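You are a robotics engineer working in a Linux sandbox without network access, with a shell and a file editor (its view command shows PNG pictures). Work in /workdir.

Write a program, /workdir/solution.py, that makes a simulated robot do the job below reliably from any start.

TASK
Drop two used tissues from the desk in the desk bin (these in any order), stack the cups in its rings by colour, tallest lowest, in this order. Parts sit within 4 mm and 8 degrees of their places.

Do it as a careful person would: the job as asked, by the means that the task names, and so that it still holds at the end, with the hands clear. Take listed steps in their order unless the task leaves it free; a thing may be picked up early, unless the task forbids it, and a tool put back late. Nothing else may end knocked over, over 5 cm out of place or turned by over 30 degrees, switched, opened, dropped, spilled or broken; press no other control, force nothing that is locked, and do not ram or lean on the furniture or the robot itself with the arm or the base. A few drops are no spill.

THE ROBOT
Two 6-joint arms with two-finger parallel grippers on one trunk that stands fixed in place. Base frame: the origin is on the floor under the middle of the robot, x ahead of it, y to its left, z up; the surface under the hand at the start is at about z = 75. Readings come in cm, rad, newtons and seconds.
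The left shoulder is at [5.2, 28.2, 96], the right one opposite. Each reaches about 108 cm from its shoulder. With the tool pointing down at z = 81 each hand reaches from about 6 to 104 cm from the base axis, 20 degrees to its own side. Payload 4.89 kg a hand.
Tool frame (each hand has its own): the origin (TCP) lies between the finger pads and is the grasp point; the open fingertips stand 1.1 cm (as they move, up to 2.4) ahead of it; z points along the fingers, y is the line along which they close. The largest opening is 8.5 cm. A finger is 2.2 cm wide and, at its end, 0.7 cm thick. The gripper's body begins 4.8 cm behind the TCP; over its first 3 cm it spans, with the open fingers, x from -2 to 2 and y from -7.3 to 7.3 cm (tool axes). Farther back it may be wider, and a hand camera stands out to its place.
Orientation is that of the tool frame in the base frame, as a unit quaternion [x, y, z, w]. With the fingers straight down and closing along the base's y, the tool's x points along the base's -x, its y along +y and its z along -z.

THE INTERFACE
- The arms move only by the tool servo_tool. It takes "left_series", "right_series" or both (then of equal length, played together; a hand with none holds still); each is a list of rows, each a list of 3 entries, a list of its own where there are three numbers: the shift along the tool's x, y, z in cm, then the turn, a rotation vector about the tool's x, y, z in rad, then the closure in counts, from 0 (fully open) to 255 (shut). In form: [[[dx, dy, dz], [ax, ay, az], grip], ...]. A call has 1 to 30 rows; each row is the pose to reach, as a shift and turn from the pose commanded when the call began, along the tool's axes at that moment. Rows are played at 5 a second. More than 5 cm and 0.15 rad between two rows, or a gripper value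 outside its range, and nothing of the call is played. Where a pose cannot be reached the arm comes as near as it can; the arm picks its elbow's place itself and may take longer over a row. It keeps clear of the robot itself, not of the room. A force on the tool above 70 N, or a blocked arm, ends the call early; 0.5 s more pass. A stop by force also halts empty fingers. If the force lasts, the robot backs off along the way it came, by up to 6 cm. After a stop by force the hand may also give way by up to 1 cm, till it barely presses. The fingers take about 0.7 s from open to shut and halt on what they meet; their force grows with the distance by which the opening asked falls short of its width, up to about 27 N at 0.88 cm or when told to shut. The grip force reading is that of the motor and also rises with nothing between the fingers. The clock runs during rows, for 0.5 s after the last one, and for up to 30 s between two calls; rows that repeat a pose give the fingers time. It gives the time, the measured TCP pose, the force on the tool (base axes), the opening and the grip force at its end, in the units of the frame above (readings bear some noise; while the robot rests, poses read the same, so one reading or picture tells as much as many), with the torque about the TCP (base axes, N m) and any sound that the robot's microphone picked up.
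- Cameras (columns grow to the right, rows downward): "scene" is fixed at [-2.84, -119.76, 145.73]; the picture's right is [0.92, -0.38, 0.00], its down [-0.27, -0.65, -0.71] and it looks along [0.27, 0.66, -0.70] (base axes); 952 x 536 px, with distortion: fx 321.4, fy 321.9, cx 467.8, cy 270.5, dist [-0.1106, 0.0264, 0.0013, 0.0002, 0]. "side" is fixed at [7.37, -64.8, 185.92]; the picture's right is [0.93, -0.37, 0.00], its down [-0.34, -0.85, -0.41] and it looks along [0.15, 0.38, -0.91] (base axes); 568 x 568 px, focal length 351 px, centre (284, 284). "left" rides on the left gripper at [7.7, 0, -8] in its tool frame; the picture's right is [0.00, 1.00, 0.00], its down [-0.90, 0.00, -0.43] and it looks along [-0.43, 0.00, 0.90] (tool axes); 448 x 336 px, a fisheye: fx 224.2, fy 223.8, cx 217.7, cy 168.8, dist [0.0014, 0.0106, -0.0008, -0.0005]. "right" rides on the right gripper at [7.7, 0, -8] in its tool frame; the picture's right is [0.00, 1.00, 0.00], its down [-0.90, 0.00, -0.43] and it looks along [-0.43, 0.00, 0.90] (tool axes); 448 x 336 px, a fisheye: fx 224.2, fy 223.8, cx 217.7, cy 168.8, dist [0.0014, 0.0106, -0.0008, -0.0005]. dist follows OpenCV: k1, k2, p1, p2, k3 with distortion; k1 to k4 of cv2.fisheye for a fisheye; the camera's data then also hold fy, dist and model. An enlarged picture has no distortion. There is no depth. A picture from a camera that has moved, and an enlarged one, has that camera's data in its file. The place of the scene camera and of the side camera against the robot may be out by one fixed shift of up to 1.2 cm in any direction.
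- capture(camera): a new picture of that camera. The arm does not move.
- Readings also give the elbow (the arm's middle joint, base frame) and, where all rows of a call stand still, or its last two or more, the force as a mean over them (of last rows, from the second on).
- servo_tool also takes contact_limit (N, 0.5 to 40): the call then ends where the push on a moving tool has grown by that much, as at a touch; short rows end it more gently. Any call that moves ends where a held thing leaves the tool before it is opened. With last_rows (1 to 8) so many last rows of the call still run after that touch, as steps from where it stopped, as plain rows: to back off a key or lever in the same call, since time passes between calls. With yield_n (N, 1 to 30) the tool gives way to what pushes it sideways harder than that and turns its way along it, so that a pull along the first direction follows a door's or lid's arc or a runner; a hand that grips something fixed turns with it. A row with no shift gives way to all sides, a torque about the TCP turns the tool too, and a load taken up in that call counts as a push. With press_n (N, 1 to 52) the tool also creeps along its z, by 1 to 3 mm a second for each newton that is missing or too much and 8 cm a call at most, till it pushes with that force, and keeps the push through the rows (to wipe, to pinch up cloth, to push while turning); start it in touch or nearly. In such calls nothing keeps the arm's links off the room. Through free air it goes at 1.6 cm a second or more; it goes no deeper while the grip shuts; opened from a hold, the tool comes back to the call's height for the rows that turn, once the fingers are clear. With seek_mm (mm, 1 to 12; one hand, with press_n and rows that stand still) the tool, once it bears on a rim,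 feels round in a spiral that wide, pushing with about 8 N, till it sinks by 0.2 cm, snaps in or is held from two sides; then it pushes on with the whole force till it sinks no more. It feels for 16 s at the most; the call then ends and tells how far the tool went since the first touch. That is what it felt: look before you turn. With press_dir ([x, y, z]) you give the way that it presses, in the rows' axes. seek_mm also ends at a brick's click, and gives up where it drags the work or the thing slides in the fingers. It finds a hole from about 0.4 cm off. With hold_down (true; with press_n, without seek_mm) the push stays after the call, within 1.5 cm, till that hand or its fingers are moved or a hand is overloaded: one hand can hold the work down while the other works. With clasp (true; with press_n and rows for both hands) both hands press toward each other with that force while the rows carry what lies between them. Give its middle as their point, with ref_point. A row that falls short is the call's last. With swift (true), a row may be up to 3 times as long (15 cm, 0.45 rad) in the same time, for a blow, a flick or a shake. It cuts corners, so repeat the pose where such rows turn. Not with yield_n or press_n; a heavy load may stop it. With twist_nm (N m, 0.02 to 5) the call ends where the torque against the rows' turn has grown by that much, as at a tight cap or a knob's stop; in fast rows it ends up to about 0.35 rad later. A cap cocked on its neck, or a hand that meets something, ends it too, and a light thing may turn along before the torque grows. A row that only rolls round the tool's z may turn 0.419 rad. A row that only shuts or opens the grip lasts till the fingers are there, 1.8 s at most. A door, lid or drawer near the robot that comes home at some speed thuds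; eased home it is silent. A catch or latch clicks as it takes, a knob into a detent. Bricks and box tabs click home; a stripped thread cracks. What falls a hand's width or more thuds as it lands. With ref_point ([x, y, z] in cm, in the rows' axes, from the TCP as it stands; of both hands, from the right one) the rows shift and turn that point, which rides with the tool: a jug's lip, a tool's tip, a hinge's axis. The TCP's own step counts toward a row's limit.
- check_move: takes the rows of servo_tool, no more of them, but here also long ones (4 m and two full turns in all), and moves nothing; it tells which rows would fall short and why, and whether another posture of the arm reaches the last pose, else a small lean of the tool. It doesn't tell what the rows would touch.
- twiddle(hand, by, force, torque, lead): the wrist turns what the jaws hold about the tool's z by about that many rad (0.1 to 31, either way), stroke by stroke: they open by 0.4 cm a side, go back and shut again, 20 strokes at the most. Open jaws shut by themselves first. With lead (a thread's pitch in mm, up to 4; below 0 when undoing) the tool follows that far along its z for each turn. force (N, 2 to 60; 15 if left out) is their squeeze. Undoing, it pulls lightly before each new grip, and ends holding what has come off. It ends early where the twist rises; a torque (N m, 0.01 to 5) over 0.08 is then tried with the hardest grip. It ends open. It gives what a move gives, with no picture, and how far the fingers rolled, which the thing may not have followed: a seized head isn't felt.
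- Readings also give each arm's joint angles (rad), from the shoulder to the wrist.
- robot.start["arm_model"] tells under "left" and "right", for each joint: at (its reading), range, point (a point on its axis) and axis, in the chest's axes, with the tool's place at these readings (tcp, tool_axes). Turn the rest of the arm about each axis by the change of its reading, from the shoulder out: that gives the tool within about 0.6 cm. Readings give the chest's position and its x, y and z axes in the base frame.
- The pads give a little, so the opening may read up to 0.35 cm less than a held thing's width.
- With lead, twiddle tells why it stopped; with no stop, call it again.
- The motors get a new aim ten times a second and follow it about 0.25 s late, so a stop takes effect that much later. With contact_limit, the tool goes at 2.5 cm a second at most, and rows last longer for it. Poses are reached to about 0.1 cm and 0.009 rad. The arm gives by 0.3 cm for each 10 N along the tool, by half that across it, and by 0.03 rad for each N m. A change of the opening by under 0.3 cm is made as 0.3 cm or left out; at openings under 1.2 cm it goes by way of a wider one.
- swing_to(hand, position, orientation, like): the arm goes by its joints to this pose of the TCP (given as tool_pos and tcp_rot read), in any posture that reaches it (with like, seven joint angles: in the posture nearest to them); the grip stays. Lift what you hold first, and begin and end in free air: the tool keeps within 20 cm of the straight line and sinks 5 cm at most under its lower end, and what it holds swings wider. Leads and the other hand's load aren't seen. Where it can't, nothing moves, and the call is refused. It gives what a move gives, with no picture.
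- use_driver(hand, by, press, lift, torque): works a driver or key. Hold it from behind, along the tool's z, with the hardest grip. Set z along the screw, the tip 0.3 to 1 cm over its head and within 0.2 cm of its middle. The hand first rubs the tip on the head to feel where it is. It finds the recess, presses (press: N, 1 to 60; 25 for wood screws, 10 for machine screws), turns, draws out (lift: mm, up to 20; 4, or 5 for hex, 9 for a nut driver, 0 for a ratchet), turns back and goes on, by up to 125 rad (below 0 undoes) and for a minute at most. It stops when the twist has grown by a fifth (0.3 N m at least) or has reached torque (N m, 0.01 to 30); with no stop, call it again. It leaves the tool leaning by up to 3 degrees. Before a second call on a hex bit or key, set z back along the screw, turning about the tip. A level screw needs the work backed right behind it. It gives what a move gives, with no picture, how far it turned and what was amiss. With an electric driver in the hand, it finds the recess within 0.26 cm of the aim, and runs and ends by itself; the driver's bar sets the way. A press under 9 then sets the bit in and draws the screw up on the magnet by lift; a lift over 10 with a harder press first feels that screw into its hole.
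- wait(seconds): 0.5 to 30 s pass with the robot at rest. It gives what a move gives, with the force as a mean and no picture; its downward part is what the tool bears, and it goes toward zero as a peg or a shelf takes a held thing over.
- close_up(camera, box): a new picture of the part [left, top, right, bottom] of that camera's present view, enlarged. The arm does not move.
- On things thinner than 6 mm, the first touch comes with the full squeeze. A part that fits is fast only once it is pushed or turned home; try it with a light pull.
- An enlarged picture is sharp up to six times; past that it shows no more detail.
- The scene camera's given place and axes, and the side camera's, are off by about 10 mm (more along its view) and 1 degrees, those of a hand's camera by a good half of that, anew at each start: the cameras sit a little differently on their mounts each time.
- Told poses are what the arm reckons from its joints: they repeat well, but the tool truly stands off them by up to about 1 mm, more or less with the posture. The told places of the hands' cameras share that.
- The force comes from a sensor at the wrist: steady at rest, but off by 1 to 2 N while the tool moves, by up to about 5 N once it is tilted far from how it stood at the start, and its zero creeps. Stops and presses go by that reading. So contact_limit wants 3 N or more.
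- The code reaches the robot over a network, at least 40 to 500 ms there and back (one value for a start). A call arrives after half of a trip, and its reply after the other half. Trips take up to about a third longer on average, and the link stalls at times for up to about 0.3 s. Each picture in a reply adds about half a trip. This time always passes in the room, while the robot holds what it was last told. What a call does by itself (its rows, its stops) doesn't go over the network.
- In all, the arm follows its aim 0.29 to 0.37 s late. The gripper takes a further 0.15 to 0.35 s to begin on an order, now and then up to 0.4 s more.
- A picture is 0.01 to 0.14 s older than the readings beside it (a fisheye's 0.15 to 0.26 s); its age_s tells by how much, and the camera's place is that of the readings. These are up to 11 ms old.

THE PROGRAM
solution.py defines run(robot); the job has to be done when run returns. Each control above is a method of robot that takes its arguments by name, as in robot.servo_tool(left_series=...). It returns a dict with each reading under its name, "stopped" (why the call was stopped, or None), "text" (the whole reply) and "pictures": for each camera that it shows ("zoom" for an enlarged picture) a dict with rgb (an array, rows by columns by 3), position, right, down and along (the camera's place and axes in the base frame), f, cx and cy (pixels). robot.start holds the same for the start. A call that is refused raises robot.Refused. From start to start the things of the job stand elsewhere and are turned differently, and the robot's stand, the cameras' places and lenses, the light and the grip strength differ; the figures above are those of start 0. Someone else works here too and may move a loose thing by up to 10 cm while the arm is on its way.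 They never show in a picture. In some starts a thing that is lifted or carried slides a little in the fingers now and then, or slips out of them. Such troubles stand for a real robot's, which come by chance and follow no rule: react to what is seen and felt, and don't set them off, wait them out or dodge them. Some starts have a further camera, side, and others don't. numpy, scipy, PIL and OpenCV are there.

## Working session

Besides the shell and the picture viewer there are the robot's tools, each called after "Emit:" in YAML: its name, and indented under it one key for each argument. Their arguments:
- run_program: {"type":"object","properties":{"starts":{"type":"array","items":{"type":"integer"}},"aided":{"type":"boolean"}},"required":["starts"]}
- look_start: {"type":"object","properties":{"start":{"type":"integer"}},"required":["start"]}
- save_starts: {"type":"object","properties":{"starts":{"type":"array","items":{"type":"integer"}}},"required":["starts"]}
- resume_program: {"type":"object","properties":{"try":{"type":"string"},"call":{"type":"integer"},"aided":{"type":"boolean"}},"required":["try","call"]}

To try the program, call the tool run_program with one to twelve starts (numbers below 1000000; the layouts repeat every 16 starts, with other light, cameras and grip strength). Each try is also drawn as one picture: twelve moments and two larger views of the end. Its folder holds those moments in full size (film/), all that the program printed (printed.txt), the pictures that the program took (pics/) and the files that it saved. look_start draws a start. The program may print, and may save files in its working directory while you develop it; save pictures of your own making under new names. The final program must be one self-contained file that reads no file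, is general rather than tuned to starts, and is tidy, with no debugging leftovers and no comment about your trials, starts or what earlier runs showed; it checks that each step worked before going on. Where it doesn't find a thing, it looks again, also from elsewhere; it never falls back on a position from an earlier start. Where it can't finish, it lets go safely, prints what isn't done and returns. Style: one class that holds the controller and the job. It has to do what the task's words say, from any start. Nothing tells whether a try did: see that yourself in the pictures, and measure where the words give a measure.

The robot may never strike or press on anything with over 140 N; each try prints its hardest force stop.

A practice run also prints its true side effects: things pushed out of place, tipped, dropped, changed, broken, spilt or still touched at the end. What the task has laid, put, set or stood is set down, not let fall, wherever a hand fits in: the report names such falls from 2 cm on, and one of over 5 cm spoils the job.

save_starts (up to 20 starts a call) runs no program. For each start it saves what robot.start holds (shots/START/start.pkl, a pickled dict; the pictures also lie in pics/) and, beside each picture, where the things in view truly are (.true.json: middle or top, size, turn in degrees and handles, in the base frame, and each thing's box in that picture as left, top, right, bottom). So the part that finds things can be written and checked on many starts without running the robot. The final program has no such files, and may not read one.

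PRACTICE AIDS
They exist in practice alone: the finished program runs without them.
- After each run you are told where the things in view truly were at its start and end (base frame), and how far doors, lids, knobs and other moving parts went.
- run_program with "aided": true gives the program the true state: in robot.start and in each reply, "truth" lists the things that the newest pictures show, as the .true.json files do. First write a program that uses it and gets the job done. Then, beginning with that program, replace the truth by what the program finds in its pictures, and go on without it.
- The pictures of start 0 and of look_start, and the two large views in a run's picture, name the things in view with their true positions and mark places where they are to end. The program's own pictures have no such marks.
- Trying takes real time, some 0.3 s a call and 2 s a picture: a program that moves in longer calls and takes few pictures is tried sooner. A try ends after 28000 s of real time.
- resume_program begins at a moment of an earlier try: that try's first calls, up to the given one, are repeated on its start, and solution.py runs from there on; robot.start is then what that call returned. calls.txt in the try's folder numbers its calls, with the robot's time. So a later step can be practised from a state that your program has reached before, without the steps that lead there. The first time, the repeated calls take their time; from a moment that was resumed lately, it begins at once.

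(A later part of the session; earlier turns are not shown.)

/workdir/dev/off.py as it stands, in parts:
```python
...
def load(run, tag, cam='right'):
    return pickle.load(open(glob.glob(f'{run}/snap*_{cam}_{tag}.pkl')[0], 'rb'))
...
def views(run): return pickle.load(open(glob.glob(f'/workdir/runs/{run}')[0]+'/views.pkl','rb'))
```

```bash
cd /workdir; sed -n 930,1393p dev/sol.py
```

```text
        self.rise(arm)

    def clear_tissue(self):
        """Drop one more tissue in the bin. Tells whether none was left on the desk."""
        arm = self.left
        if not self.checked:
            self.find_bin(arm, TISSUE_VANTAGES)
            self.checked = True
        for vantage in TISSUE_VANTAGES[:1 if self.dropped >= 2 else None]:
            tissues = self.find_tissues(self.overview(arm, vantage))
            if tissues:
                self.pick_tissue(tissues[self.setbacks // 2 % len(tissues)])
                self.drop_tissue(1.5 if self.dropped else -1.5)
                self.dropped += 1
                return False
        return True

    def free_left(self):
        """After a setback: lift the open hand clear."""
        self.grip(self.left, 0, rows=4)
        self.rise(self.left)

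    # ------------------------------------------------------------------ the cups

    def see_held(self, view):
        """Measure the held cup's rim in the tool frame; a cup that is gone is a setback.

        A rim that faces the camera does not show its tilt, so it is taken to sit as it did.
        """
        arm, held = self.right, self.held
        guesses = []
        for pitch in sorted(np.linspace(-0.9, 0.9, 11), key=abs):
            axes = arm.axes @ Rotation.from_rotvec([0, pitch, 0]).as_matrix()
            guesses += [(arm.pose[:3] + axes @ (held.centre - slide * held.axis), axes @ held.axis)
                        for slide in (0.0, 0.8, -0.8, 1.6, -1.6)]
        rim = self.best_rim(view, guesses, held.kind.radius, held.give)
        if rim is None or np.linalg.norm(rim.centre - arm.pose[:3]) > 2.8:
            self.held = None
            raise RuntimeError(f'the {held.kind.name} slipped out of the fingers')
        if min(held.axis @ CAMERA, rim.axis @ arm.axes @ CAMERA) > 0.91 * np.linalg.norm(CAMERA):
            return
        shift, tip = (rim.centre - arm.pose[:3]) @ arm.axes - held.centre, rim.axis @ arm.axes - held.axis
        trust = 1.0 if np.linalg.norm(shift - held.kind.height * tip) > 0.35 else 0.5
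        held.centre, held.axis = held.centre + trust * shift, held.axis + trust * tip

    def upright(self, centre, yaw):
        """The pose that holds the held cup upright with the middle of its rim at centre."""
        pose = np.r_[centre, yaw, self.turn(self.held.axis, -UP)[:2]]
        if np.linalg.norm(pose[4:]) > 1.1:
            raise RuntimeError(f'the {self.held.kind.name} has turned too far in the fingers')
        pose[:3] -= self.attitude(pose) @ self.held.centre
        return pose

    def carry(self, goal):
        """Take the held cup to a pose or above it, low over the desk and just clear of what stands there."""
        arm, held, posts = self.right, self.held, self.posts()
        for _ in range(6):
            outline = np.vstack([self.outline(arm.opening)] + [
                held.centre - down * held.axis + held.kind.radius * self.spokes(held.axis, 16)
                for down in (0, held.kind.height)])
            path = np.array([self.inboard(arm, pose) for pose in self.route(arm.pose, goal, posts)])
            least = np.array([self.headroom(pose, outline, posts) for pose in path])
            least[[0, -1]] = np.maximum(least[[0, -1]], (arm.pose[2], goal[2]))
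            steps = np.arange(len(path))
            path[:, 2] = (least - 2.0 * (abs(steps[:, None] - steps).clip(1) - 1)).max(1)
            arrived = self.move(arm, *path[:-1:2], path[-1])
            view = self.look(arm)
            self.see_held(view)
            if arrived:
                return view
        raise RuntimeError('the right hand does not get to where the cup should go')

    def room_for(self, kind, poses, skip=None):
        """The best of some poses for fingers that open and close round a kind of cup, or None."""
        return self.choose(self.right, poses, (8.5 - kind.approach / 30, 2 * kind.radius - 0.5), skip)

    def approach(self, cup, pose):
        """Bring the open fingers to a pose round a cup's rim, following the rim on the way down."""
        arm, kind = self.right, cup.kind
        grasp = pose[:3] - cup.centre
        self.grip(arm, kind.approach)
        if not self.travel(arm, self.at_height(pose, max(pose[2] + 9, 0 if cup.fallen else 94.0))):
            raise RuntimeError(f'the right hand does not get over the {kind.name}')
        for over, shift in ((4.0, 1.4), (0.0, 0.6), (None, 0.6)):
            rim = self.rim_of(self.look(arm), cup)
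            if rim and rim.support > 0.45 and np.linalg.norm(rim.centre - cup.centre) < shift:
                cup.centre, cup.axis = rim.centre, rim.axis
            elif cup.axis[2] > 0.3:     # the rim of a lying cup may be in shade
                raise RuntimeError(f'the {kind.name} is no longer where it was')
            if over is not None:
                pose[:3] = cup.centre + grasp + over * UP
                if not self.move(arm, pose, **(WARILY if over else GENTLY)):
                    raise RuntimeError(f'the fingers do not get round the {kind.name}')

    def close_on(self, kind, closures):
        """Close gently on a cup, and wait till the fingers have come to rest on its springy wall."""
        arm, openings = self.right, []
        for counts in closures:
            self.grip(arm, counts)
        for _ in range(10):
            openings.append(arm.opening)
            if len(openings) >= 3 and np.ptp(openings[-3:]) < 0.12:
                return
            self.note(self.robot.wait(seconds=0.5))
        raise RuntimeError(f'the fingers do not come to rest on the {kind.name}')

    def take(self, cup, home):
        """Take hold of the cup between the fingers; home is where it may be stood on the desk.

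        How far the fingers bend a standing cup's rim in is found here, while it is still where it was seen.
        """
        arm, kind = self.right, cup.kind
        self.close_on(kind, kind.by_wall if cup.fallen else kind.by_rim)
        self.cups = [other for other in self.cups if other is not cup]
        self.held = Record(kind=kind, centre=(cup.centre - arm.pose[:3]) @ arm.axes, axis=cup.axis @ arm.axes,
                           give=0.42, home=home)
        if cup.fallen:
            return
        view, misses = self.look(arm), {0.25: 1.0}
        for give in np.arange(0.1, 0.41, 0.02):
            rim = self.fit_circle(view, cup.centre, cup.axis, kind.radius, give)
            if rim:
                foot = rim.centre - cup.centre - kind.height * (rim.axis - cup.axis)
                misses[give] = abs(foot @ np.cross(cup.axis, arm.axes[:, 1]))
        self.held.give = min(misses, key=misses.get)
        self.see_held(view)

    def aim(self, view, ring):
        """Where a ring, or the top cup in it, shows past the held cup."""
        z, radius = self.mouth(ring), ring.cups[0].radius if ring.rims else ring.radius
        edge = self.fit_circle(view, np.r_[ring.centre, z], UP, radius, outer=not ring.rims)
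        if edge and edge.support > 0.3 and abs(edge.centre[2] - z) < 1.8:
            spot = self.at_level(view, edge.centre, z)[:2]
            if np.linalg.norm(spot - ring.centre) < 0.8:
                return spot
        raise RuntimeError(f'the {ring.colour} ring is not as it was')

    def set_down(self, centre, ring=None):
        """Stand the held cup with its rim at centre, in a ring or on the desk, and let go once it is there."""
        arm, kind = self.right, self.held.kind
        pose = self.room_for(kind, [self.upright(centre, yaw) for yaw in self.yaws(arm, centre)], ring)
        if pose is None:
            raise RuntimeError(f'there is no room to set the {kind.name} down')
        hover = self.mouth(ring) + 3.5 if ring else DESK + 2.3
        for _ in range(3):
            view = self.carry(self.upright(np.r_[centre[:2], hover + kind.height], pose[3]))
            if ring:
                centre[:2] = self.aim(view, ring)
            pose = self.upright(centre, pose[3])
            self.move(arm, self.at_height(pose, arm.pose[2]), step=1.0)
            self.move(arm, pose, **GENTLY)
            self.see_held(self.look(arm))
            miss = arm.pose[:3] + arm.axes @ self.held.centre - centre
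            if (np.linalg.norm(miss[:2]) < (0.5 if ring else 1.5) and miss[2] < 1.2
                    and (arm.axes @ self.held.axis)[2] > 0.99):
                return self.let_go(kind)
            self.move(arm, self.at_height(arm.pose, pose[2] + hover + kind.height - centre[2]), step=1.0)
        raise RuntimeError(f'the {kind.name} does not go down into its place')

    def let_go(self, kind):
        arm = self.right
        self.grip(arm, kind.release, rows=4)
        self.held = None
        self.move(arm, self.at_height(arm.pose, arm.pose[2] + 6), step=1.0)

    def pose_over(self, cup, skip):
        """The best pose for the fingers round the rim of a standing cup."""
        point = cup.centre - cup.kind.depth * UP
        pose = self.room_for(cup.kind, [np.r_[point, yaw, 0, lean] for lean in LEANS
                                        for yaw in self.yaws(self.right, point)], skip)
        if pose is None:
            raise RuntimeError(f'there is no room to take the {cup.kind.name}')
        return pose

    def stack(self, cup, ring):
        """Take a standing cup and put it in a ring, or push it lightly into the top cup there."""
        level, ring.twists = len(ring.rims), 0
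        self.approach(cup, self.pose_over(cup, cup))
        self.take(cup, cup.centre[:2])
        self.set_down(self.place_for(ring, level) - (PUSH if level else -0.1) * UP, ring)
        self.inspect(ring, self.right.pose[3])
        if len(ring.rims) != level + 1:
            raise RuntimeError(f'the {cup.kind.name} did not stay in its ring')

    def reseat(self, ring):
        """Ease out a top cup that sits high or askew, turn it a little and push it home again."""
        arm, level = self.right, len(ring.rims) - 1
        cup = Record(kind=ring.cups[level], centre=ring.rims[-1], axis=UP, fallen=False)
        place, twist = self.place_for(ring, level), 0.1 if ring.twists % 2 else 0.2
        ring.twists += 1
        self.approach(cup, self.pose_over(cup, ring) - (0, 0, 0, twist / 2, 0, 0))
        self.take(cup, None)
        self.move(arm, self.at_height(arm.pose, arm.pose[2] + 1.3),
                  self.upright(self.at_height(place, cup.centre[2] + 1.3), arm.pose[3] + twist), step=0.5)
        self.see_held(self.look(arm))
        self.move(arm, self.upright(place - PUSH * UP, arm.pose[3]), **GENTLY)
        self.let_go(cup.kind)
        self.inspect(ring, arm.pose[3])

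    def lying_grasps(self, cup, sides, leans):
        """Poses round a lying cup's rim. Side pi has the camera toward the opening, side 0 toward the base."""
        point = cup.centre - 0.8 * cup.axis
        low, high = self.yaws(self.right, point)[[0, -1]]
        yaws = (cup.heading + np.array(sides) - low) % (2 * np.pi) + low
        return [np.r_[point, yaw, 0, lean] for yaw in yaws[yaws < high] for lean in leans]

    def stand_up(self, cup):
        """Take a fallen cup with the hand leaning toward its opening, and stand it on the bare desk."""
        arm, self.checked = self.right, False
        if self.spare is None:
            raise RuntimeError('there is no bare spot on the desk')
        if cup.axis[2] < -0.5:
            return self.turn_over(cup)
        sides = np.arange(0, 6.2, np.pi if cup.axis[2] < 0.98 else np.pi / 12)
        poses = self.lying_grasps(cup, sides, SLANTS)
        facing = [cup.axis @ self.attitude(pose) for pose in poses]
        pose = self.room_for(cup.kind, [pose for pose, (x, _, z) in zip(poses, facing)
                                        if -0.3 < np.arctan2(x, -z) < 0.92], cup)
        if pose is None:
            return self.draw_upright(cup) if cup.axis[2] > 0.5 else self.turn_round(cup)
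        self.approach(cup, pose)
        self.take(cup, self.spare)
        if not self.insist(arm, self.at_height(arm.pose, max(TRAVEL - 2, arm.pose[2] + 9)), 1.5):
            raise RuntimeError(f'the {cup.kind.name} does not come up')
        self.insist(arm, self.upright(arm.pose[:3], arm.pose[3]))
        self.see_held(self.look(arm))
        self.set_down(np.r_[self.spare, DESK + cup.kind.height])

    def turn_round(self, cup):
        """Take a lying cup from above and lay it on the bare desk so that a leaning hand gets at it."""
        arm, kind = self.right, cup.kind
        pose = self.room_for(kind, self.lying_grasps(cup, [0, np.pi], (0, 0.25, -0.25)), cup)
        if pose is None:
            return self.push_free(cup)
        side, slants = pose[3] - cup.heading, []
        for heading in np.arange(0, 2 * np.pi, 0.2):
            axis = np.array([np.cos(heading), np.sin(heading), 0])
            laid = Record(heading=heading, axis=axis,
                          centre=np.r_[self.spare, DESK + kind.radius + 0.4] + axis * kind.height / 2)
            if self.lying_grasps(laid, [side], [0]):
                slants += self.lying_grasps(laid, [np.pi], SLANTS[:1])
        slant = self.room_for(kind, slants, cup)
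        if slant is None:
            raise RuntimeError(f'there is no room to lay the {kind.name} down')
        low = self.yaws(arm, slant)[0]
        goal = np.r_[slant[:3], (slant[3] - np.pi + side - low) % (2 * np.pi) + low, pose[4:]]
        self.relay(cup, pose, goal, kind.by_wall)

    def turn_over(self, cup):
        """Take a cup that is upside down by its foot, swing the hand over, and lay it on the bare desk.

        Where the hand has no room to lean, the cup is only brought to the bare desk.
        """
        arm, kind = self.right, cup.kind
        point = cup.centre - (kind.height - 1.0) * cup.axis
        for leans in ((0.6, -0.6), (0.0,)):
            pose = self.room_for(kind, [np.r_[point, yaw, 0, lean] for lean in leans
                                        for yaw in self.yaws(arm, point)], cup)
            if pose is not None:
                break
        else:
            raise RuntimeError(f'there is no room to take the upturned {kind.name}')
        mouth, goals = (cup.centre - point) @ self.attitude(pose), []
        for yaw in self.yaws(arm, self.spare):
            goal = np.r_[self.spare, DESK + (kind.radius - 0.3 if pose[5] else 0.3), yaw, 0, -0.8 * np.sign(pose[5])]
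            goal[:3] -= self.attitude(goal) @ mouth * (0.5, 0.5, 1.0)
            goals.append(goal)
        goal = self.room_for(kind, goals, cup)
        if goal is None:
            raise RuntimeError(f'there is no room to lay the {kind.name} down')
        self.relay(cup, pose, goal, kind.by_foot)

    def relay(self, cup, pose, goal, closures):
        """Take a fallen cup with the hand at one pose and lay it down with the hand at another."""
        arm, kind = self.right, cup.kind
        self.grip(arm, kind.approach)
        if not (self.travel(arm, self.at_height(pose, pose[2] + 6)) and self.move(arm, pose, **GENTLY)):
            raise RuntimeError(f'the fingers do not get round the fallen {kind.name}')
        self.close_on(kind, closures)
        clear = self.posts(cup)[:, 3].max() + kind.height + 2
        for stop in (self.at_height(pose, clear), self.at_height(goal, clear), self.at_height(goal, goal[2] + 4)):
            self.insist(arm, stop, 2.0)
        self.move(arm, goal, **GENTLY)
        self.let_go(kind)

    def shove(self, cup, point, way):
        """Push a cup along a level way with the shut fingers, from a point. Tells whether there was room."""
        arm = self.right
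        pose = self.choose(arm, [np.r_[point, yaw, 0, 0] for yaw in self.yaws(arm, point)], (0.0,), cup, 3.0)
        if pose is None:
            return False
        self.grip(arm, 255)
        if self.travel(arm, self.at_height(pose, pose[2] + 6)):
            self.move(arm, pose, **GENTLY)
            self.move(arm, arm.pose + np.r_[way[:2], 0, 0, 0, 0], **GENTLY)
        self.rise(arm)
        self.grip(arm, 0)
        return True

    def draw_upright(self, cup):
        """Put the shut fingers in the mouth of a leaning cup and draw it over its foot."""
        kind, foot = cup.kind, cup.centre - cup.kind.height * cup.axis
        ring = self.ring_at(foot)
        way = (ring.centre if ring else foot[:2]) - cup.centre[:2]
        point = np.r_[cup.centre[:2], foot[2] - kind.foot * np.hypot(*cup.axis[:2]) + kind.height + 1.2]
        if not self.shove(cup, point, way * (1 + (kind.radius - 1.7) / (np.linalg.norm(way) + 0.1))):
            raise RuntimeError(f'there is no room to get at the leaning {kind.name}')

    def push_free(self, cup):
        """Push a lying cup that the fingers do not get round, sideways or lengthwise, to where it has room."""
        kind, posts = cup.kind, self.posts(cup)
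        along = np.array([np.cos(cup.heading), np.sin(cup.heading), 0])
        across, body = np.cross(UP, along), cup.centre - np.outer((0.1, 0.5, 0.9), cup.axis * kind.height)
        starts = [(point - (kind.radius + 1.4) * way + 1.5 * UP, way) for way in (across, -across) for point in body]
        starts += [(body[2] - 2.9 * along + 2.4 * UP, along), (cup.centre + 2.0 * along + kind.radius * UP, -along)]
        pushes = []
        for point, way in starts:
            best = (-np.inf, point, None)
            for length in np.arange(2.5, 16, 2.5):
                gaps = self.beside(body + length * way, posts).min(1)
                if gaps.min() < kind.foot - 0.7:
                    break
                room = min(gaps[0], kind.radius + 5, *(self.inset(p) + 4 for p in body + length * way))
                best = max(best, (room - 0.1 * length, point, (length + 0.5) * way), key=lambda push: push[0])
            pushes.append(best)
        pushes.sort(key=lambda push: -push[0])
        if not any(self.shove(cup, point, way) for worth, point, way in pushes if worth > 0):
            raise RuntimeError(f'there is no room to get at the fallen {kind.name}')

    def missing(self):
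        """The kinds of the cups that are neither in a ring nor known on the desk."""
        kinds = [kind for ring in self.rings for kind in ring.cups[len(ring.rims):]]
        for cup in self.cups:
            if cup.kind in kinds:
                kinds.remove(cup.kind)
        return kinds

    def note_standing(self, view):
        self.cups += [cup for cup in self.scan_cups(view)
                      if all(np.linalg.norm((cup.centre - other.centre)[:2]) > 4 for other in self.cups)]

    def survey_cups(self):
        """Look from one place after another till all cups are accounted for; doubtful ones count last."""
        self.cups, views, examined, doubtful = [], [], [], []
        for vantage in self.vantages(CUP_VANTAGE):
            views.append(self.overview(self.right, vantage))
            self.note_standing(views[-1])
            kinds = {kind.colour: kind for kind in reversed(self.missing())}.values()
            for spot in [spot for kind in kinds for spot in self.spot_fallen(views[-1], kind)]:
                if spot.kind in self.missing() and all(np.linalg.norm(spot.middle - p) > 3 for p in examined):
                    examined.append(spot.middle)
                    cup = self.examine(spot.kind, spot.middle)
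                    if cup:
                        (self.cups if cup.support > 0.68 else doubtful).append(cup)
            if not self.missing():
                break
        for cup in sorted(doubtful, key=lambda cup: -cup.support):
            if cup.kind in self.missing():
                self.cups.append(cup)
        self.spare = self.bare_spot(views[0])

    def unblock(self, ring):
        """Take away the cup that lies crooked in or on a ring: the next one, or else the ring's top cup."""
        view = self.overview(self.right, CUP_VANTAGE)
        self.cups = self.scan_cups(view)
        self.spare, rims = self.bare_spot(view), ring.rims
        for level in range(min(len(rims), len(ring.cups) - 1), max(len(rims) - 2, -1), -1):
            ring.rims = rims[:level]
            cup = self.examine(ring.cups[level], ring.centre, self.mouth(ring) - 1.5)
            if cup:
                return self.stand_up(cup)
        ring.rims = rims
        self.survey_cups()
        for cup in self.cups:
            if cup.fallen:
                return self.stand_up(cup)
        raise RuntimeError(f'what hides the {ring.colour} ring is not to be made out')

    def fill(self, ring, slack):
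        """Do the next thing toward a full, well seated stack in a ring. Tells whether none was left to do."""
        if not self.calibrated:
            self.calibrate()
        if not (self.measured and self.checked):
            self.measure_bin()
            self.checked = True
        if ring.blocked:
            self.unblock(ring)
        elif not self.sits_well(ring, slack) and ring.twists < 4:
            self.reseat(ring)
        elif len(ring.rims) < len(ring.cups):
            self.survey_cups()
            kind = ring.cups[len(ring.rims)]
            cups = [cup for cup in self.cups if cup.kind is kind]
            if not cups:
                raise RuntimeError(f'no {kind.name} is to be seen')
            cup = min(cups, key=lambda cup: (not cup.fallen, np.linalg.norm(cup.centre[:2] - self.bin.centre)))
            if cup.fallen:
                self.stand_up(cup)
            else:
                self.stack(cup, ring)
        else:
            return True
        return False

    def free_right(self):
        """After a setback: stand a held cup on the desk and lift the open hand clear."""
        arm = self.right
        if self.held is not None and self.held.home is not None:
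            with suppress(RuntimeError):
                self.set_down(np.r_[self.held.home, DESK + self.held.kind.height])
        self.held = None
        self.grip(arm, BROWN['approach'] if arm.counts > WHITE['by_wall'][-1] else 0, rows=4)
        self.rise(arm)

    # ------------------------------------------------------------------ the job

    @staticmethod
    def report(setback):
        print(f'Setback: {setback}.')

    def persist(self, step, recover, tries):
        """Repeat a step till it tells that nothing is left to do. Tells whether it came to that."""
        former = self.setbacks
        for _ in range(tries):
            if self.knocks >= 3 or self.setbacks - former >= 7:
                break
            try:
                if step():
                    return True
            except (RuntimeError, self.robot.Refused) as setback:
                self.report(setback)
                self.setbacks, self.checked = self.setbacks + 1, False
                with suppress(RuntimeError, self.robot.Refused):
                    recover()
        return False

    def tidy_tissues(self):
        self.persist(lambda: self.travel(self.right, np.r_[CUP_VANTAGE, OVERVIEW, 0, 0, 0]), self.free_right, 2)
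        return self.persist(self.clear_tissue, self.free_left, 10) and self.dropped >= 2

    def stack_cups(self):
        """Fill the rings in turn, then look at both again and mend what has shifted meanwhile."""
        for slack in (0.18, 0.33):
            self.checked = False
            for ring in self.rings:
                ring.twists = 0
                self.persist(lambda: self.fill(ring, slack), self.free_right, 4 * len(ring.cups) + 6)

    def run(self):
        undone = [] if self.tidy_tissues() else ['the tissues are not both known to be in the bin']
        self.persist(lambda: self.travel(self.left, PARKED), self.free_left, 2)
        self.stack_cups()
        for ring in self.rings:
            if len(ring.rims) < len(ring.cups):
                undone.append(f'the {ring.colour} ring holds {len(ring.rims)} of its {len(ring.cups)} cups')
            elif ring.blocked or not self.sits_well(ring, 0.4):
                undone.append(f'the top {ring.colour} cup is not fully seated')
        with suppress(RuntimeError, self.robot.Refused):
            self.rise(self.right, OVERVIEW)
        print('Not done: ' + '; '.join(undone) + '.' if undone else 'Done.')


def run(robot):
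    DeskTidier(robot).run()
```

```bash
cd /workdir; cat dev/wrap.py; cat dev/lg.sh; cat dev/sumr.py; ls runs/042_start57; grep -n "" runs/042_start57/log.txt | sed -n 1,5p; wc -l runs/042_start57/log.txt
```

```text
import sys; sys.path.insert(0,'/workdir/dev')
import pickle, time, traceback, numpy as np
import sol
from sol import *
np.set_printoptions(suppress=True, linewidth=200, precision=2)
def log(*a): open('log.txt','a').write(' '.join(str(x) for x in a)+'\n')
class Spy:
    def __init__(s, r): s.r=r; s.start=r.start; s.Refused=r.Refused; s.n=0; s.t=r.start.get('t',0); s.truth=r.start.get('truth',[]); s.st=dict(r.start); s.snaps=[]
    def __getattr__(s, name):
        def f(**kw):
            s.n+=1
            if s.t>s.start.get('t',0)+1900: raise KeyError('practice time is up')
            try: rep=getattr(s.r,name)(**kw)
            except Exception as e: log('REFUSED',name,e); raise
            if name=='capture':
                s.truth=rep.get('truth',[]); s.pic=rep['pictures'][kw['camera']]
            if 't' in rep: s.t=rep['t']; s.st=rep
            if name=='servo_tool':
                extra=[l[:150] for l in rep['text'].split('\n') if not l.startswith(('t:','left_','right_','chest','left joints','right joints','truth','hardest','stops so far'))]
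                extra=[l[:90] for l in extra]
                if extra and extra!=s.__dict__.get('last'): s.last=extra; log('   #',s.n,'t',s.t,extra)
            return rep
        return f
class Logged(DeskTidier):
    def __init__(s, robot):
        super().__init__(Spy(robot)); s.views=[]
    def say(s,*a): log(f'#{s.robot.n} t{s.robot.t:.0f}',*a)
    def report(s,e): s.say('SETBACK',e)
    def true(s,word,near):
        T=[t for t in s.robot.truth if word in t['name']]
        return min(T,key=lambda t:np.linalg.norm(np.array(t['centre'])-near)) if T else None
    def look(s,arm):
        v=super().look(arm)
        s.views.append(dict(n=s.robot.n,cam=arm.name,pic=s.robot.pic,pose=arm.pose.copy(),axes=arm.axes.copy(),mount=arm.mount.copy(),wood=arm.wood,truth=[t for t in s.robot.truth if any(w in t['name'] for w in ('cup','tissue','bin'))],by=[f.name for f in traceback.extract_stack()[-4:-1] if 'sol' in f.filename][-1:],held=s.held and Record(**vars(s.held)),bin=s.bin,desk=(s.front,s.left.edge,s.right.edge),cups=[Record(**vars(c)) for c in s.cups],rings=[Record(**vars(r)) for r in s.rings]))
        return v
    def map_desk(s,v): super().map_desk(v); s.say('desk',s.front,v.arm.edge)
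    def calibrate(s):
        super().calibrate(); s.say('mount',s.right.mount[:3],np.degrees(s.right.mount[3:]))
    def place_bin(s,c,yaw):
        super().place_bin(c,yaw); t=s.true('desk bin',0)
        if t:
            a=np.radians(t['yaw']); s.say('bin err',c-np.array(t['centre'][:2])+4.4*np.array([np.cos(a),np.sin(a)]),round((np.degrees(yaw)-t['yaw']+180)%360-180,1))
    def find_tissues(s,v,*a):
        r=super().find_tissues(v,*a); s.say('tissues',np.array(r).round(1).tolist(),'true',[t['centre'] for t in s.robot.truth if 'tissue' in t['name']]); return r
    def see_held(s,v):
        super().see_held(v); h=s.held; a=s.right; c=a.pose[:3]+a.axes@h.centre; n=a.axes@h.axis; mid=c-n*(h.kind.height-.12)/2; t=s.true('cup',mid)
        s.say('  held',h.centre,np.degrees(h.axis[:2]).round(1),'z',round(a.pose[2],1),'open',a.opening,a.squeeze,*(('err',mid-t['centre'],'tilt',round(np.degrees(np.arccos(n[2])),1),t['tilt']) if t else ()))
    def choose(s,arm,poses,openings,skip=None,*a,**k):
        p=super().choose(arm,poses,openings,skip,*a,**k)
        if p is not None: s.say('  pose',p[:3].round(1),np.degrees(p[3:]).round(),'gap',round(s.clearance(p,np.vstack([s.outline(o) for o in openings]),s.posts(skip)),2))
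        return p
    def take(s,cup,spot): s.say('TAKE',cup.kind.name,cup.centre); super().take(cup,spot); s.say('  give',round(s.held.give,2))
    def aim(s,v,r): p=super().aim(v,r); s.say('  aim',p-r.centre); return p
    def spot_fallen(s,v,k): c=super().spot_fallen(v,k); s.say('  spot',k.name,[(k.middle.round(1).tolist(),round(float(k.support),2)) for k in c],[(t['centre'],t['tilt']) for t in s.robot.truth if 'cup' in t['name'] and t['tilt']>10]); return c
    def measure_fallen(s,v,*a):
        c=super().measure_fallen(v,*a)
        if c: m=c.centre-c.axis*c.kind.height/2; t=s.true('cup',m); s.say('  lying',m,'head',round(np.degrees(c.heading)%360),'tilt',round(np.degrees(np.arccos(c.axis[2]))),round(c.support,2),*(('err',m-t['centre'],t['tilt']) if t else ()))
        else: s.say('  lying None')
        return c
    def turn_round(s,c): s.say('TURN ROUND',s.spare); return super().turn_round(c)
    def reseat(s,r): s.say('RESEAT',r.colour,r.rims[-1]-s.place_for(r,len(r.rims)-1)); return super().reseat(r)
    def draw_upright(s,c): s.say('DRAW UPRIGHT'); return super().draw_upright(c)
    def turn_over(s,c): s.say('TURN OVER'); return super().turn_over(c)
    def unblock(s,r): s.say('UNBLOCK',r.colour); return super().unblock(r)
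    def push_free(s,c): s.say('ROLL FREE'); return super().push_free(c)
    def stand_up(s,c): s.say('STAND UP',s.spare); return super().stand_up(c)
    def read_ring(s,v,r):
        p=super().read_ring(v,r); s.say('  ring',r.colour,'level',len(r.rims),p-r.centre,r.rims and round(r.rims[-1][2],2)); return p
    def run(s):
        t0=time.process_time()
        try: super().run()
        except Exception: log(traceback.format_exc()[-300:]); print('CRASH')
        s.say('END cpu',round(time.process_time()-t0)); pickle.dump(s.views,open('views.pkl','wb'))

class Dropper(Logged):
    """practice only: lets cups fall on purpose, to exercise the recovery"""
    tip=True
    def tidy_tissues(s): s.rng=np.random.default_rng(int(abs(s.robot.start['left_tool_pos'][0]*100+s.robot.start['right_tool_pos'][1]*1000))); s.done=set(); return True
    def set_down(s,centre,ring=None):
        key=ring and (ring.colour,len(ring.rims))
        if ring and key not in s.done and key!=('brown',2):
            s.done.add(key); arm=s.right; f=s.rng.uniform(0,.7) if s.tip else s.rng.uniform(.5,1.05); kind=s.held.kind
            xy=arm.pose[:2]*(1-f)+ring.centre*f
            if s.tip:
                xy=s.spare*(1-f)+ring.centre*f
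                while s.over_box(xy,7) or s.inset(xy)<6: xy=xy*.9+s.spare*.1
                s.move(arm,s.at_height(arm.pose,100.),step=2); s.move(arm,np.r_[xy,100,s.rng.uniform(-2,2),0,.8*s.rng.choice([-1,1])]); s.move(arm,s.at_height(arm.pose,DESK+kind.height+8))
            else: s.carry(np.r_[xy+s.rng.normal(0,.5,2),max(ring.rims[-1][2] if ring.rims else 0,ring.top)*(f>.85)+3.5+kind.height,arm.pose[3:]])
            s.say('DROP',kind.name,arm.pose[:3]); s.grip(arm,0,rows=5); s.held=None; raise RuntimeError('dropped on purpose')
        return super().set_down(centre,ring)

def resumed(robot, run, n, cls=Logged):
    V=[v for v in pickle.load(open(f'/workdir/runs/{run}/views.pkl','rb')) if v['n']<=n]
    J=cls(robot); v=V[-1]
    for w in V:
        a=getattr(J,w['cam']); a.mount=w['mount']; a.wood=w['wood']
    a=getattr(J,v['cam']); a.pose=v['pose'].copy(); J.note(robot.start)
    J.held=v['held']; J.bin=v['bin']; (J.front,J.left.edge,J.right.edge)=v['desk']; J.cups=v['cups']
    K={k.name:k for k in (TALL,SHORT,COFFEE)}
    for r,o in zip(J.rings,v['rings']): r.centre,r.rims=o.centre,o.rims
    for c in J.cups+[J.held]*bool(J.held): c.kind=K[c.kind.name]
    J.calibrated=J.measured=J.checked=v['cam']=='right'
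    return J

class Slipper(Logged):
    """practice only: opens the fingers at a random row of a carry, to exercise the recovery"""
    drops=2
    def tidy_tissues(s):
        s.rng=np.random.default_rng(int(abs(s.robot.start['left_tool_pos'][0]*100+s.robot.start['right_tool_pos'][1]*1000))+s.seed); s.n=0; s.plan=set(s.rng.choice(5,s.drops,replace=False)); s.armed=False
        return True if s.skip else super().tidy_tissues()
    seed=0; skip=False; armed=False
    def carry(s,goal):
        key=sum(len(r.rims) for r in s.rings)
        s.armed=key in s.plan and s.ring_at(goal) is not None
        if s.armed: s.plan.discard(key)
        return super().carry(goal)
    def play(s,arm,poses,**lim):
        if not s.armed: return super().play(arm,poses,**lim)
        s.armed=False; k=int(s.rng.uniform(.35,.9)*len(poses))-2; rows=[s.row(arm,p) for p in poses]
        for r in rows[k:]: r[2]=max(arm.counts-35,0)
        s.say('DROP',s.held.kind.name,poses[k][:3],k,len(poses))
        rep=s.robot.servo_tool(right_series=rows); arm.pose=poses[len(poses)//2]; s.note(rep); arm.counts=rows[-1][2]; return rep['stopped']
#!/bin/bash
grep -v "  held\|bin err\|  ring\|give\|  aim\|mount\|desk \|thud\|on purpose\|tissues \[" /workdir/runs/$1/log.txt | sed 's/np.float64//g; s/  */ /g' | cut -c1-${2:-130}
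import sys,glob,pickle,re,numpy as np
for run in sorted(glob.glob('/workdir/runs/'+sys.argv[1]+'_start*'),key=lambda r:int(r.split('start')[-1])):
    L=open(run+'/log.txt').read().split('\n')
    ev=[re.sub(r'^#(\d+) t\d+ +',r'\1:',l).replace('SETBACK ','')[:60] for l in L if re.search('SETBACK|RESEAT|STAND UP|TURN ROUND|ROLL|DRAW|OVER|UNBL|DROP|Traceback|Error|END',l) and 'on purpose' not in l]
    ev=[re.sub(r' +',' ',e) for e in ev]
    print(run.split('_')[-1],'; '.join(ev[:int(sys.argv[2]) if len(sys.argv)>2 else 14]),f'(+{len(ev)})')
calls.txt
film
film.png
log.txt
pics
printed.txt
solution.py
views.pkl
1:#3 t7 desk 23.97 -58.989999999999995
2:#15 t29 mount [0.41 0.11 0.1 ] [ 0.12  0.66 -0.45]
3:#19 t38 bin err [-0.38 -0.22] -1.0
4:#21 t42   ring white level 0 [0.22 0.48] []
5:#23 t44   ring brown level 0 [0.36 0.5 ] []
291 runs/042_start57/log.txt
```

```bash
cd /workdir; sed 's/np.float64//g; s/  */ /g' runs/042_start57/log.txt | awk '/^#(4[89]|5|6)[0-9][0-9]? /' | grep -v "bin err" | sed -n 1,400p | awk -F'[# ]' '$2>=490 && $2<=720' | cut -c1-150
```

```text
#494 t1014 ring brown level 1 [-0.17 -0.08] 81.45
#497 t1018 pose [ 47.7 -26.7 81.1] [0. 0. 0.] gap 6.44
#505 t1036 TAKE coffee cup [ 47.7 -26.64 80.97]
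#510 t1042 held [0.03 0.07 0.03] [0.1 0.2] z 81.0 open 5.72 1.0 err [-0.11 -0.02 0.11] tilt 0.8 0
#510 t1042 give 0.2
#511 t1042 pose [56.4 4.8 83.5] [-17. -0. 0.] gap 0.89
#513 t1048 held [0.03 0.07 0.03] [0.8 0.1] z 90.9 open 5.72 0.2 err [-0.03 0.05 0.09] tilt 1.1 1
#513 t1048 aim [ 0.08 -0.21]
#517 t1056 held [ 0.18 0.07 -0.99] [-0.2 -1.3] z 83.7 open 5.81 3.5 err [-0.17 0.1 0.21] tilt 1.8 1
#520 t1062 held [ 0.05 0.11 -0.85] [ 3.3 -1. ] z 90.8 open 5.72 1.5 err [0.15 0.05 0.05] tilt 3.5 1
#520 t1062 aim [ 0.29 -0.32]
#524 t1070 held [ 0.11 0.12 -0.93] [ 3. -0.9] z 83.9 open 5.76 1.5 err [0.07 0.06 0.02] tilt 0.5 1
#527 t1076 held [ 0.11 0.12 -0.95] [ 4.2 -0.4] z 90.0 open 5.72 0.6 err [0.06 0.09 0.03] tilt 1.8 1
#527 t1076 aim [ 0.45 -0.43]
#531 t1084 held [ 0.15 0.11 -1.01] [ 3.4 -0.2] z 83.9 open 5.76 1.2 err [0.07 0.09 0.06] tilt 1.5 2
#532 t1087 SETBACK the coffee cup does not go down into its place
#533 t1087 pose [ 47.8 -26.8 79.9] [-11. 0. 3.] gap 6.05
#535 t1093 held [ 0.17 0.11 -1.02] [2.7 0. ] z 82.3 open 5.72 1.1 err [-0.04 0.09 0.11] tilt 1.5 2
#538 t1097 held [ 0.21 0.1 -1.09] [2.7 0.4] z 79.8 open 5.72 1.1 err [-0. 0.03 0.05] tilt 1.1 0
#548 t1116 ring white level 2 [-0.16 -0.08] 90.14
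#550 t1118 ring brown level 1 [ 0.15 -0.29] 81.38
#553 t1123 pose [ 47.6 -26.7 81.4] [0. 0. 0.] gap 6.35
#561 t1141 TAKE coffee cup [ 47.69 -26.64 80.97]
#567 t1149 held [-0.05 0.03 0.13] [0.1 0.5] z 81.1 open 5.72 0.5 err [-0.02 0.01 0.11] tilt 0.7 0
#567 t1149 give 0.22
#568 t1149 pose [56.7 4.7 83.5] [-18. -0. 0.] gap 1.04
#570 t1155 held [-0.04 0.07 0.16] [0.8 0.4] z 90.8 open 5.72 1.1 err [-0.02 0.03 0.09] tilt 1.1 1
#570 t1155 aim [ 0.42 -0.43]
#574 t1163 held [ 0.31 0.07 -1.12] [ 0.2 -2.1] z 83.8 open 5.76 2.2 err [-0.08 0.19 0.17] tilt 2.7 1
#577 t1169 held [ 0.22 0.11 -1.05] [ 3.1 -2.2] z 90.9 open 5.72 0.8 err [0.18 0.17 0.07] tilt 2.7 1
#577 t1169 aim [ 0.41 -0.42]
#581 t1177 held [ 0.28 0.11 -1.09] [ 2.5 -1.9] z 84.0 open 5.72 1.8 err [ 0. 0.13 -0. ] tilt 1.0 2
#584 t1182 held [ 0.26 0.12 -1.11] [ 3. -1.4] z 89.6 open 5.72 0.2 err [0.07 0.08 0.08] tilt 1.1 1
#584 t1182 aim [ 0.47 -0.45]
#588 t1190 held [ 0.33 0.12 -1.16] [ 2.2 -1.3] z 83.9 open 5.72 1.5 err [0. 0.09 0.03] tilt 1.3 2
#589 t1194 SETBACK the coffee cup does not go down into its place
#590 t1194 pose [ 48. -26.8 79.7] [-6. 1. 2.] gap 6.32
#592 t1199 held [ 0.34 0.12 -1.18] [ 1.6 -1. ] z 81.9 open 5.72 0.8 err [-0. 0.09 0.14] tilt 1.1 1
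#595 t1203 held [ 0.37 0.12 -1.26] [ 1.5 -0.6] z 79.7 open 5.72 0.8 err [-0.03 0.13 0.1 ] tilt 0.9 0
#605 t1223 ring white level 2 [-0.11 -0.16] 90.16
#607 t1226 ring brown level 1 [ 0.16 -0.41] 81.4
#610 t1230 pose [ 47.6 -26.7 81.4] [0. 0. 0.] gap 6.32
#618 t1248 TAKE coffee cup [ 47.7 -26.67 80.97]
#623 t1254 held [0.15 0.04 0.06] [-0.3 0.4] z 81.1 open 5.76 1.9 err [-0.02 -0.01 0.12] tilt 0.8 0
#623 t1254 give 0.16
#624 t1254 pose [56.9 4.5 83.4] [-12. -0. -0.] gap 1.1
#626 t1260 held [0.12 0.07 0.11] [0.4 0.6] z 91.0 open 5.72 0.8 err [-0.04 0.06 0.1 ] tilt 1.0 1
#626 t1260 aim [ 0.39 -0.51]
#630 t1269 held [ 0.25 0.08 -0.82] [ 0.6 -1.4] z 83.8 open 5.76 1.4 err [-0.07 0.13 0.16] tilt 2.2 2
#633 t1274 held [ 0.25 0.09 -0.81] [ 1.3 -0.3] z 90.8 open 5.72 0.2 err [-0.02 0.09 0.16] tilt 1.8 1
#633 t1274 aim [ 0.43 -0.46]
#637 t1283 held [ 0.33 0.1 -0.84] [0.9 0.1] z 83.9 open 5.72 0.7 err [0.05 0.01 0.03] tilt 1.2 1
#640 t1288 held [ 0.35 0.1 -0.88] [1.1 0.3] z 89.9 open 5.72 0.9 err [0.07 0.03 0.1 ] tilt 0.9 1
#640 t1288 aim [ 0.4 -0.55]
#644 t1296 held [ 0.43 0.09 -0.93] [0.7 0.2] z 83.7 open 5.76 1.5 err [ 0.05 0.04 -0. ] tilt 0.8 2
#645 t1300 SETBACK the coffee cup does not go down into its place
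#646 t1300 pose [ 48.1 -26.8 79.9] [-6. -0. 1.] gap 6.28
#648 t1305 held [ 0.47 0.11 -0.96] [0.1 0.4] z 82.3 open 5.72 0.7 err [-0.03 0.05 0.09] tilt 1.3 2
#651 t1310 held [ 0.51 0.12 -1.04] [0.1 0.9] z 79.9 open 5.72 2.0 err [-0.02 0.07 0.06] tilt 0.9 0
#661 t1329 ring white level 2 [-0.06 -0.2 ] 90.14
#663 t1332 ring brown level 1 [-0.06 -0.35] 81.41
#666 t1336 pose [ 47.6 -26.7 81.2] [0. 0. 0.] gap 6.4
#674 t1354 TAKE coffee cup [ 47.69 -26.63 80.97]
#680 t1362 held [-0.02 0.05 0.09] [0.5 0.8] z 81.0 open 5.68 1.2 err [-0.01 -0.01 0.08] tilt 0.9 0
#680 t1362 give 0.2
#681 t1362 pose [56.6 4.6 83.5] [57. -1. 1.] gap 1.0
#683 t1368 held [-0.06 0.05 0.14] [0.6 0.2] z 90.9 open 5.68 0.8 err [0.03 0.01 0.05] tilt 1.1 1
#683 t1368 aim [-0.02 -0.26]
#687 t1376 held [ 0.05 0.07 -0.36] [0.6 1.5] z 83.8 open 5.72 2.2 err [-0.03 -0.05 0.07] tilt 1.4 0
#692 t1385 ring brown level 2 [-0.02 -0.26] 84.29
#692 t1385 RESEAT brown [0.04 0.09 0.68]
#693 t1385 pose [56.6 4.7 84.4] [63. 0. 0.] gap 0.97
```

```bash
cd /workdir; sed 's/np.float64//g; s/  */ /g' runs/042_start57/log.txt | grep -v "bin err" | awk -F'[# ]' '($2>=455 && $2<=494) || $2>=692' | cut -c1-150; python3 - <<'E'
import pickle,sys
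sys.path.insert(0,'/workdir/dev')
V=pickle.load(open('/workdir/runs/042_start57/views.pkl','rb'))
for v in V:
    if v['n'] in (23,494,550,607,663,692) or v is V[-1]:
        print(v['n'],[(t['name'][:14],t['centre'],t.get('tilt'),t.get('yaw')) for t in v['truth'] if 'tissue' not in t['name']])
E
```

```text
#455 t941 held [ 0.56 0.06 -0.47] [42.3 0.3] z 80.2 open 5.39 0.7 err [-0.12 -0.24 -0.09] tilt 0.4 1
#464 t959 ring white level 2 [-0.2 -0.06] 90.12
#466 t962 ring brown level 0 [-0. -0.03] []
#469 t966 pose [ 56.8 -13.7 80.8] [-2. 0. 0.] gap 5.32
#477 t985 TAKE coffee cup [ 56.71 -13.71 80.83]
#482 t991 held [ 0.01 0.04 -0.03] [ 0.3 -0.7] z 80.8 open 5.72 0.8 err [ 0.11 0.04 -0.04] tilt 1.2 0
#482 t991 give 0.16
#483 t991 pose [56.6 5. 81.7] [-12. 1. 0.] gap 0.18
#485 t996 held [-0.01 0.05 -0.02] [ 1.4 -1.6] z 89.7 open 5.72 0.9 err [ 0.23 0.06 -0.13] tilt 2.0 1
#485 t996 aim [ 0.09 -0.04]
#489 t1005 held [-0. 0.05 -0.04] [ 1.1 -1.8] z 81.8 open 5.72 0.7 err [ 0.1 0.12 -0.04] tilt 1.2 2
#494 t1014 ring brown level 1 [-0.17 -0.08] 81.45
#692 t1385 ring brown level 2 [-0.02 -0.26] 84.29
#692 t1385 RESEAT brown [0.04 0.09 0.68]
#693 t1385 pose [56.6 4.7 84.4] [63. 0. 0.] gap 0.97
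#701 t1401 TAKE coffee cup [56.51 4.71 84.28]
#706 t1407 held [-0.02 0.06 0.13] [0. 0.7] z 84.4 open 5.83 3.9 err [0.03 0.01 0.09] tilt 1.1 0
#706 t1407 give 0.14
#708 t1410 held [-0. 0.06 0.13] [-0. 1.2] z 85.7 open 5.83 3.9 err [-0.02 0.04 0.1 ] tilt 0.9 1
#715 t1422 ring brown level 2 [-0.11 -0.31] 84.32
#715 t1422 RESEAT brown [-0.05 0.04 0.71]
#716 t1422 pose [56.5 4.7 84.4] [57. 0. 0.] gap 0.98
#724 t1438 TAKE coffee cup [56.45 4.66 84.3 ]
#729 t1443 held [0.06 0.06 0.16] [-0.3 0.4] z 84.5 open 5.87 5.4 err [-0.07 -0.05 0.14] tilt 0.5 0
#729 t1443 give 0.18
#731 t1446 held [0.07 0.07 0.13] [-0.3 0.6] z 85.7 open 5.87 5.9 err [-0.03 -0.08 0.08] tilt 0.4 1
#738 t1459 ring brown level 2 [-0.09 -0.17] 84.18
#738 t1459 RESEAT brown [-0.02 0.18 0.57]
#739 t1459 pose [56.5 4.8 84.3] [63. 0. 0.] gap 0.93
#747 t1475 TAKE coffee cup [56.45 4.75 84.17]
#752 t1481 held [-0.02 -0.01 0.09] [0.2 0.5] z 84.2 open 5.81 4.7 err [ 0.02 -0.04 0.08] tilt 0.4 0
#752 t1481 give 0.2
#754 t1484 held [-0.01 0.02 0.06] [0.3 0.7] z 85.6 open 5.81 4.9 err [0.03 0.01 0.15] tilt 0.5 0
#761 t1497 ring brown level 2 [-0.13 -0.3 ] 84.23
#761 t1497 RESEAT brown [-0.07 0.05 0.62]
#762 t1497 pose [56.4 4.7 84.3] [57. 0. 0.] gap 0.98
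#770 t1512 TAKE coffee cup [56.41 4.67 84.21]
#775 t1519 held [-0. 0.03 0.16] [ 0.1 -0.5] z 84.4 open 5.83 5.5 err [-0.02 -0.01 0.12] tilt 0.8 0
#775 t1519 give 0.16
#777 t1521 held [0.01 0.03 0.16] [ 0.2 -0.7] z 85.7 open 5.83 5.4 err [-0.04 0.05 0.03] tilt 0.6 0
#784 t1534 ring brown level 2 [-0.13 -0.29] 84.28
#787 t1539 pose [ 40.1 -40.9 81.5] [-1. 0. 0.] gap 24.66
#795 t1557 TAKE coffee cup [ 40.22 -41.04 80.92]
#800 t1563 held [0.03 0.04 0.14] [0.2 0.7] z 81.1 open 5.72 2.0 err [-0.1 -0. 0.07] tilt 0.5 0
#800 t1563 give 0.24
#801 t1563 pose [56.5 4.7 86.4] [-17. -1. 0.] gap 0.88
#804 t1571 held [0. 0.07 0.13] [1.2 0.8] z 93.7 open 5.68 1.0 err [0.06 0.1 0.02] tilt 1.5 1
#804 t1571 aim [-0.13 -0.3 ]
#807 t1578 held [0.06 0.1 0.02] [0.9 1.1] z 86.4 open 5.87 5.9 err [-0.13 0.13 0.13] tilt 1.0 0
#812 t1587 ring brown level 3 [-0.17 -0.27] 86.54
#818 t1597 ring white level 2 [-0.04 -0.21] 90.18
#820 t1599 ring brown level 3 [-0.18 -0.24] 86.56
#821 t1602 END cpu 132
23 [('desk bin', [44.5, 5.3, 79.8], 0, 23.0), ('tall used pape', [46.6, -16.7, 80.8], 0, 10.0), ('short used pap', [30.9, -30.9, 79.8], 0, 77.0), ('used coffee cu', [36.6, -15.5, 78.0], 0, -106.0), ('used coffee cu', [47.7, -26.7, 78.0], 0, -106.0), ('used coffee cu', [40.3, -41.1, 78.0], 0, -87.0)]
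494 [('desk bin', [44.5, 5.3, 79.8], 0, 23.0), ('tall used pape', [52.5, 14.1, 81.8], 0, -139.0), ('short used pap', [52.5, 14.1, 85.4], 0, -26.0), ('used coffee cu', [56.4, 4.9, 79.0], 0, 164.0), ('used coffee cu', [47.7, -26.7, 78.0], 0, -106.0), ('used coffee cu', [40.3, -41.1, 78.0], 0, -87.0)]
550 [('desk bin', [44.5, 5.2, 79.8], 0, 23.0), ('tall used pape', [52.5, 14.1, 81.8], 0, -139.0), ('short used pap', [52.5, 14.1, 85.4], 0, -26.0), ('used coffee cu', [56.7, 4.6, 79.0], 0, 170.0), ('used coffee cu', [47.7, -26.7, 78.0], 0, -116.0), ('used coffee cu', [40.3, -41.1, 78.0], 0, -87.0)]
607 [('desk bin', [44.5, 5.2, 79.8], 0, 22.0), ('tall used pape', [52.6, 14.0, 81.8], 0, -139.0), ('short used pap', [52.6, 14.0, 85.5], 0, -27.0), ('used coffee cu', [56.7, 4.5, 79.0], 0, 162.0), ('used coffee cu', [47.7, -26.8, 78.0], 0, -124.0), ('used coffee cu', [40.3, -41.1, 78.0], 0, -87.0)]
663 [('desk bin', [44.6, 5.2, 79.8], 0, 22.0), ('tall used pape', [52.7, 14.0, 81.8], 0, -139.0), ('short used pap', [52.7, 14.0, 85.5], 0, -27.0), ('used coffee cu', [56.5, 4.6, 79.0], 0, 154.0), ('used coffee cu', [47.7, -26.7, 78.0], 0, -129.0), ('used coffee cu', [40.3, -41.1, 78.0], 0, -87.0)]
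692 [('desk bin', [44.6, 5.2, 79.8], 0, 22.0), ('tall used pape', [52.7, 14.0, 81.8], 0, -139.0), ('short used pap', [52.7, 14.0, 85.5], 0, -27.0), ('used coffee cu', [56.6, 4.7, 79.0], 0, 155.0), ('used coffee cu', [56.5, 4.7, 81.3], 0, -70.0), ('used coffee cu', [40.3, -41.1, 78.0], 0, -87.0)]
820 [('desk bin', [44.6, 5.2, 79.8], 0, 22.0), ('tall used pape', [52.7, 14.0, 81.8], 0, -139.0), ('short used pap', [52.7, 14.0, 85.5], 0, -27.0), ('used coffee cu', [56.4, 4.7, 79.0], 0, -169.0), ('used coffee cu', [56.4, 4.7, 81.4], 0, -34.0), ('used coffee cu', [56.4, 4.7, 83.6], 0, -103.0)]
```

```bash
cd /workdir; cat > dev/rz.py <<'E'
import pickle,sys,glob,re,numpy as np
sys.path.insert(0,'/workdir/dev')
import collections
for run in sorted(sum((glob.glob(f'/workdir/runs/{r}_start*') for r in sys.argv[1:]),[])):
    try: V={v['n']:v for v in pickle.load(open(run+'/views.pkl','rb'))}
    except Exception: continue
    out=collections.defaultdict(list)
    for l in open(run+'/log.txt'):
        m=re.match(r'#(\d+) t\d+\s+ring (\w+) level (\d) \[.*\] (?:np.float64\()?([\d.]+)',l)
        if not m: continue
        n,col,lev,z=int(m[1]),m[2],int(m[3]),float(m[4])
        if n not in V: continue
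        v=V[n]; ring=[r for r in v['rings'] if r.colour==col][0]
        T=[t for t in v['truth'] if 'cup' in t['name'] and np.linalg.norm(np.array(t['centre'][:2])-ring.centre)<2]
        if not T: continue
        H=lambda t: 11.38 if 'tall' in t['name'] else 9.48 if 'short' in t['name'] else 5.88
        top=max(t['centre'][2]+(H(t)-.12)/2 for t in T)
        out[col[0]+str(lev)].append(z-top)
    print(run.split('/')[-1],' '.join(f'{k}:{np.mean(e):+.2f}' for k,e in out.items()))
E
python3 dev/rz.py 027 028 035 036 042
```

```text
027_start27 w2:-0.03 b1:+0.01 b2:-0.04 b3:-0.06
028_start28 w1:-0.02 w2:+0.04 b1:+0.02 b2:+0.08 b3:+0.05
028_start32 w1:+0.00 w2:+0.02 b1:+0.06 b2:+0.03 b3:+0.02
028_start33 w1:-0.03 w2:-0.02 b1:-0.01 b2:-0.03 b3:+0.08
028_start34 w1:+0.09 w2:+0.14 b1:+0.17 b2:+0.16 b3:+0.15
028_start35 w1:+0.02 w2:+0.05 b1:+0.00 b2:+0.08 b3:+0.12
028_start36 w1:-0.09 w2:-0.04 b1:-0.02 b2:-0.05 b3:-0.01
028_start37 w1:+0.05 w2:+0.02 b1:+0.02 b2:+0.09 b3:+0.12
028_start38 w1:+0.04 w2:+0.08 b1:+0.11 b2:+0.09 b3:+0.11
035_start45 w1:+0.05 w2:-0.00 b1:+0.07 b2:+0.09 b3:+0.05
035_start46 w1:+0.02 w2:+0.01 b1:+0.07 b2:+0.09 b3:+0.06
035_start47 w1:-0.08 w2:-0.02 b1:-0.00 b2:-0.06 b3:+0.00
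035_start48 w1:+0.04 w2:+0.07 b1:+0.13 b2:+0.09 b3:+0.09
035_start49 w1:-0.04 w2:-0.00 b1:-0.01 b2:+0.05 b3:+0.02
035_start50 w1:-0.02 w2:+0.02 b1:+0.06 b2:+0.05 b3:+0.03
036_start51 w1:-0.04 w2:-0.03 b1:-0.02 b2:+0.02 b3:+0.04
036_start52 
036_start53 w1:+0.13 w2:+0.09 b1:+0.06 b2:+0.09 b3:+0.09
036_start54 w1:-0.07 w2:-0.05
036_start55 w1:+0.01 w2:-0.01 b1:-0.06 b2:-0.00 b3:+0.01
036_start56 w1:+0.03 w2:+0.02 b1:-0.00 b2:+0.07 b3:+0.04
042_start57 w1:+0.04 w2:+0.01 b1:-0.47 b2:+0.08 b3:+0.07
042_start59 w1:-0.05 w2:-0.03 b1:+0.01 b2:+0.00 b3:+0.00
042_start60 w1:+0.13 w2:+0.15 b1:+0.19 b2:+0.17 b3:+0.13
042_start61 w1:+0.03 w2:-0.01 b1:+0.02 b2:+0.00 b3:+0.02
042_start62 w1:-0.00 w2:+0.02 b1:+0.07 b2:+0.08 b3:+0.02
```

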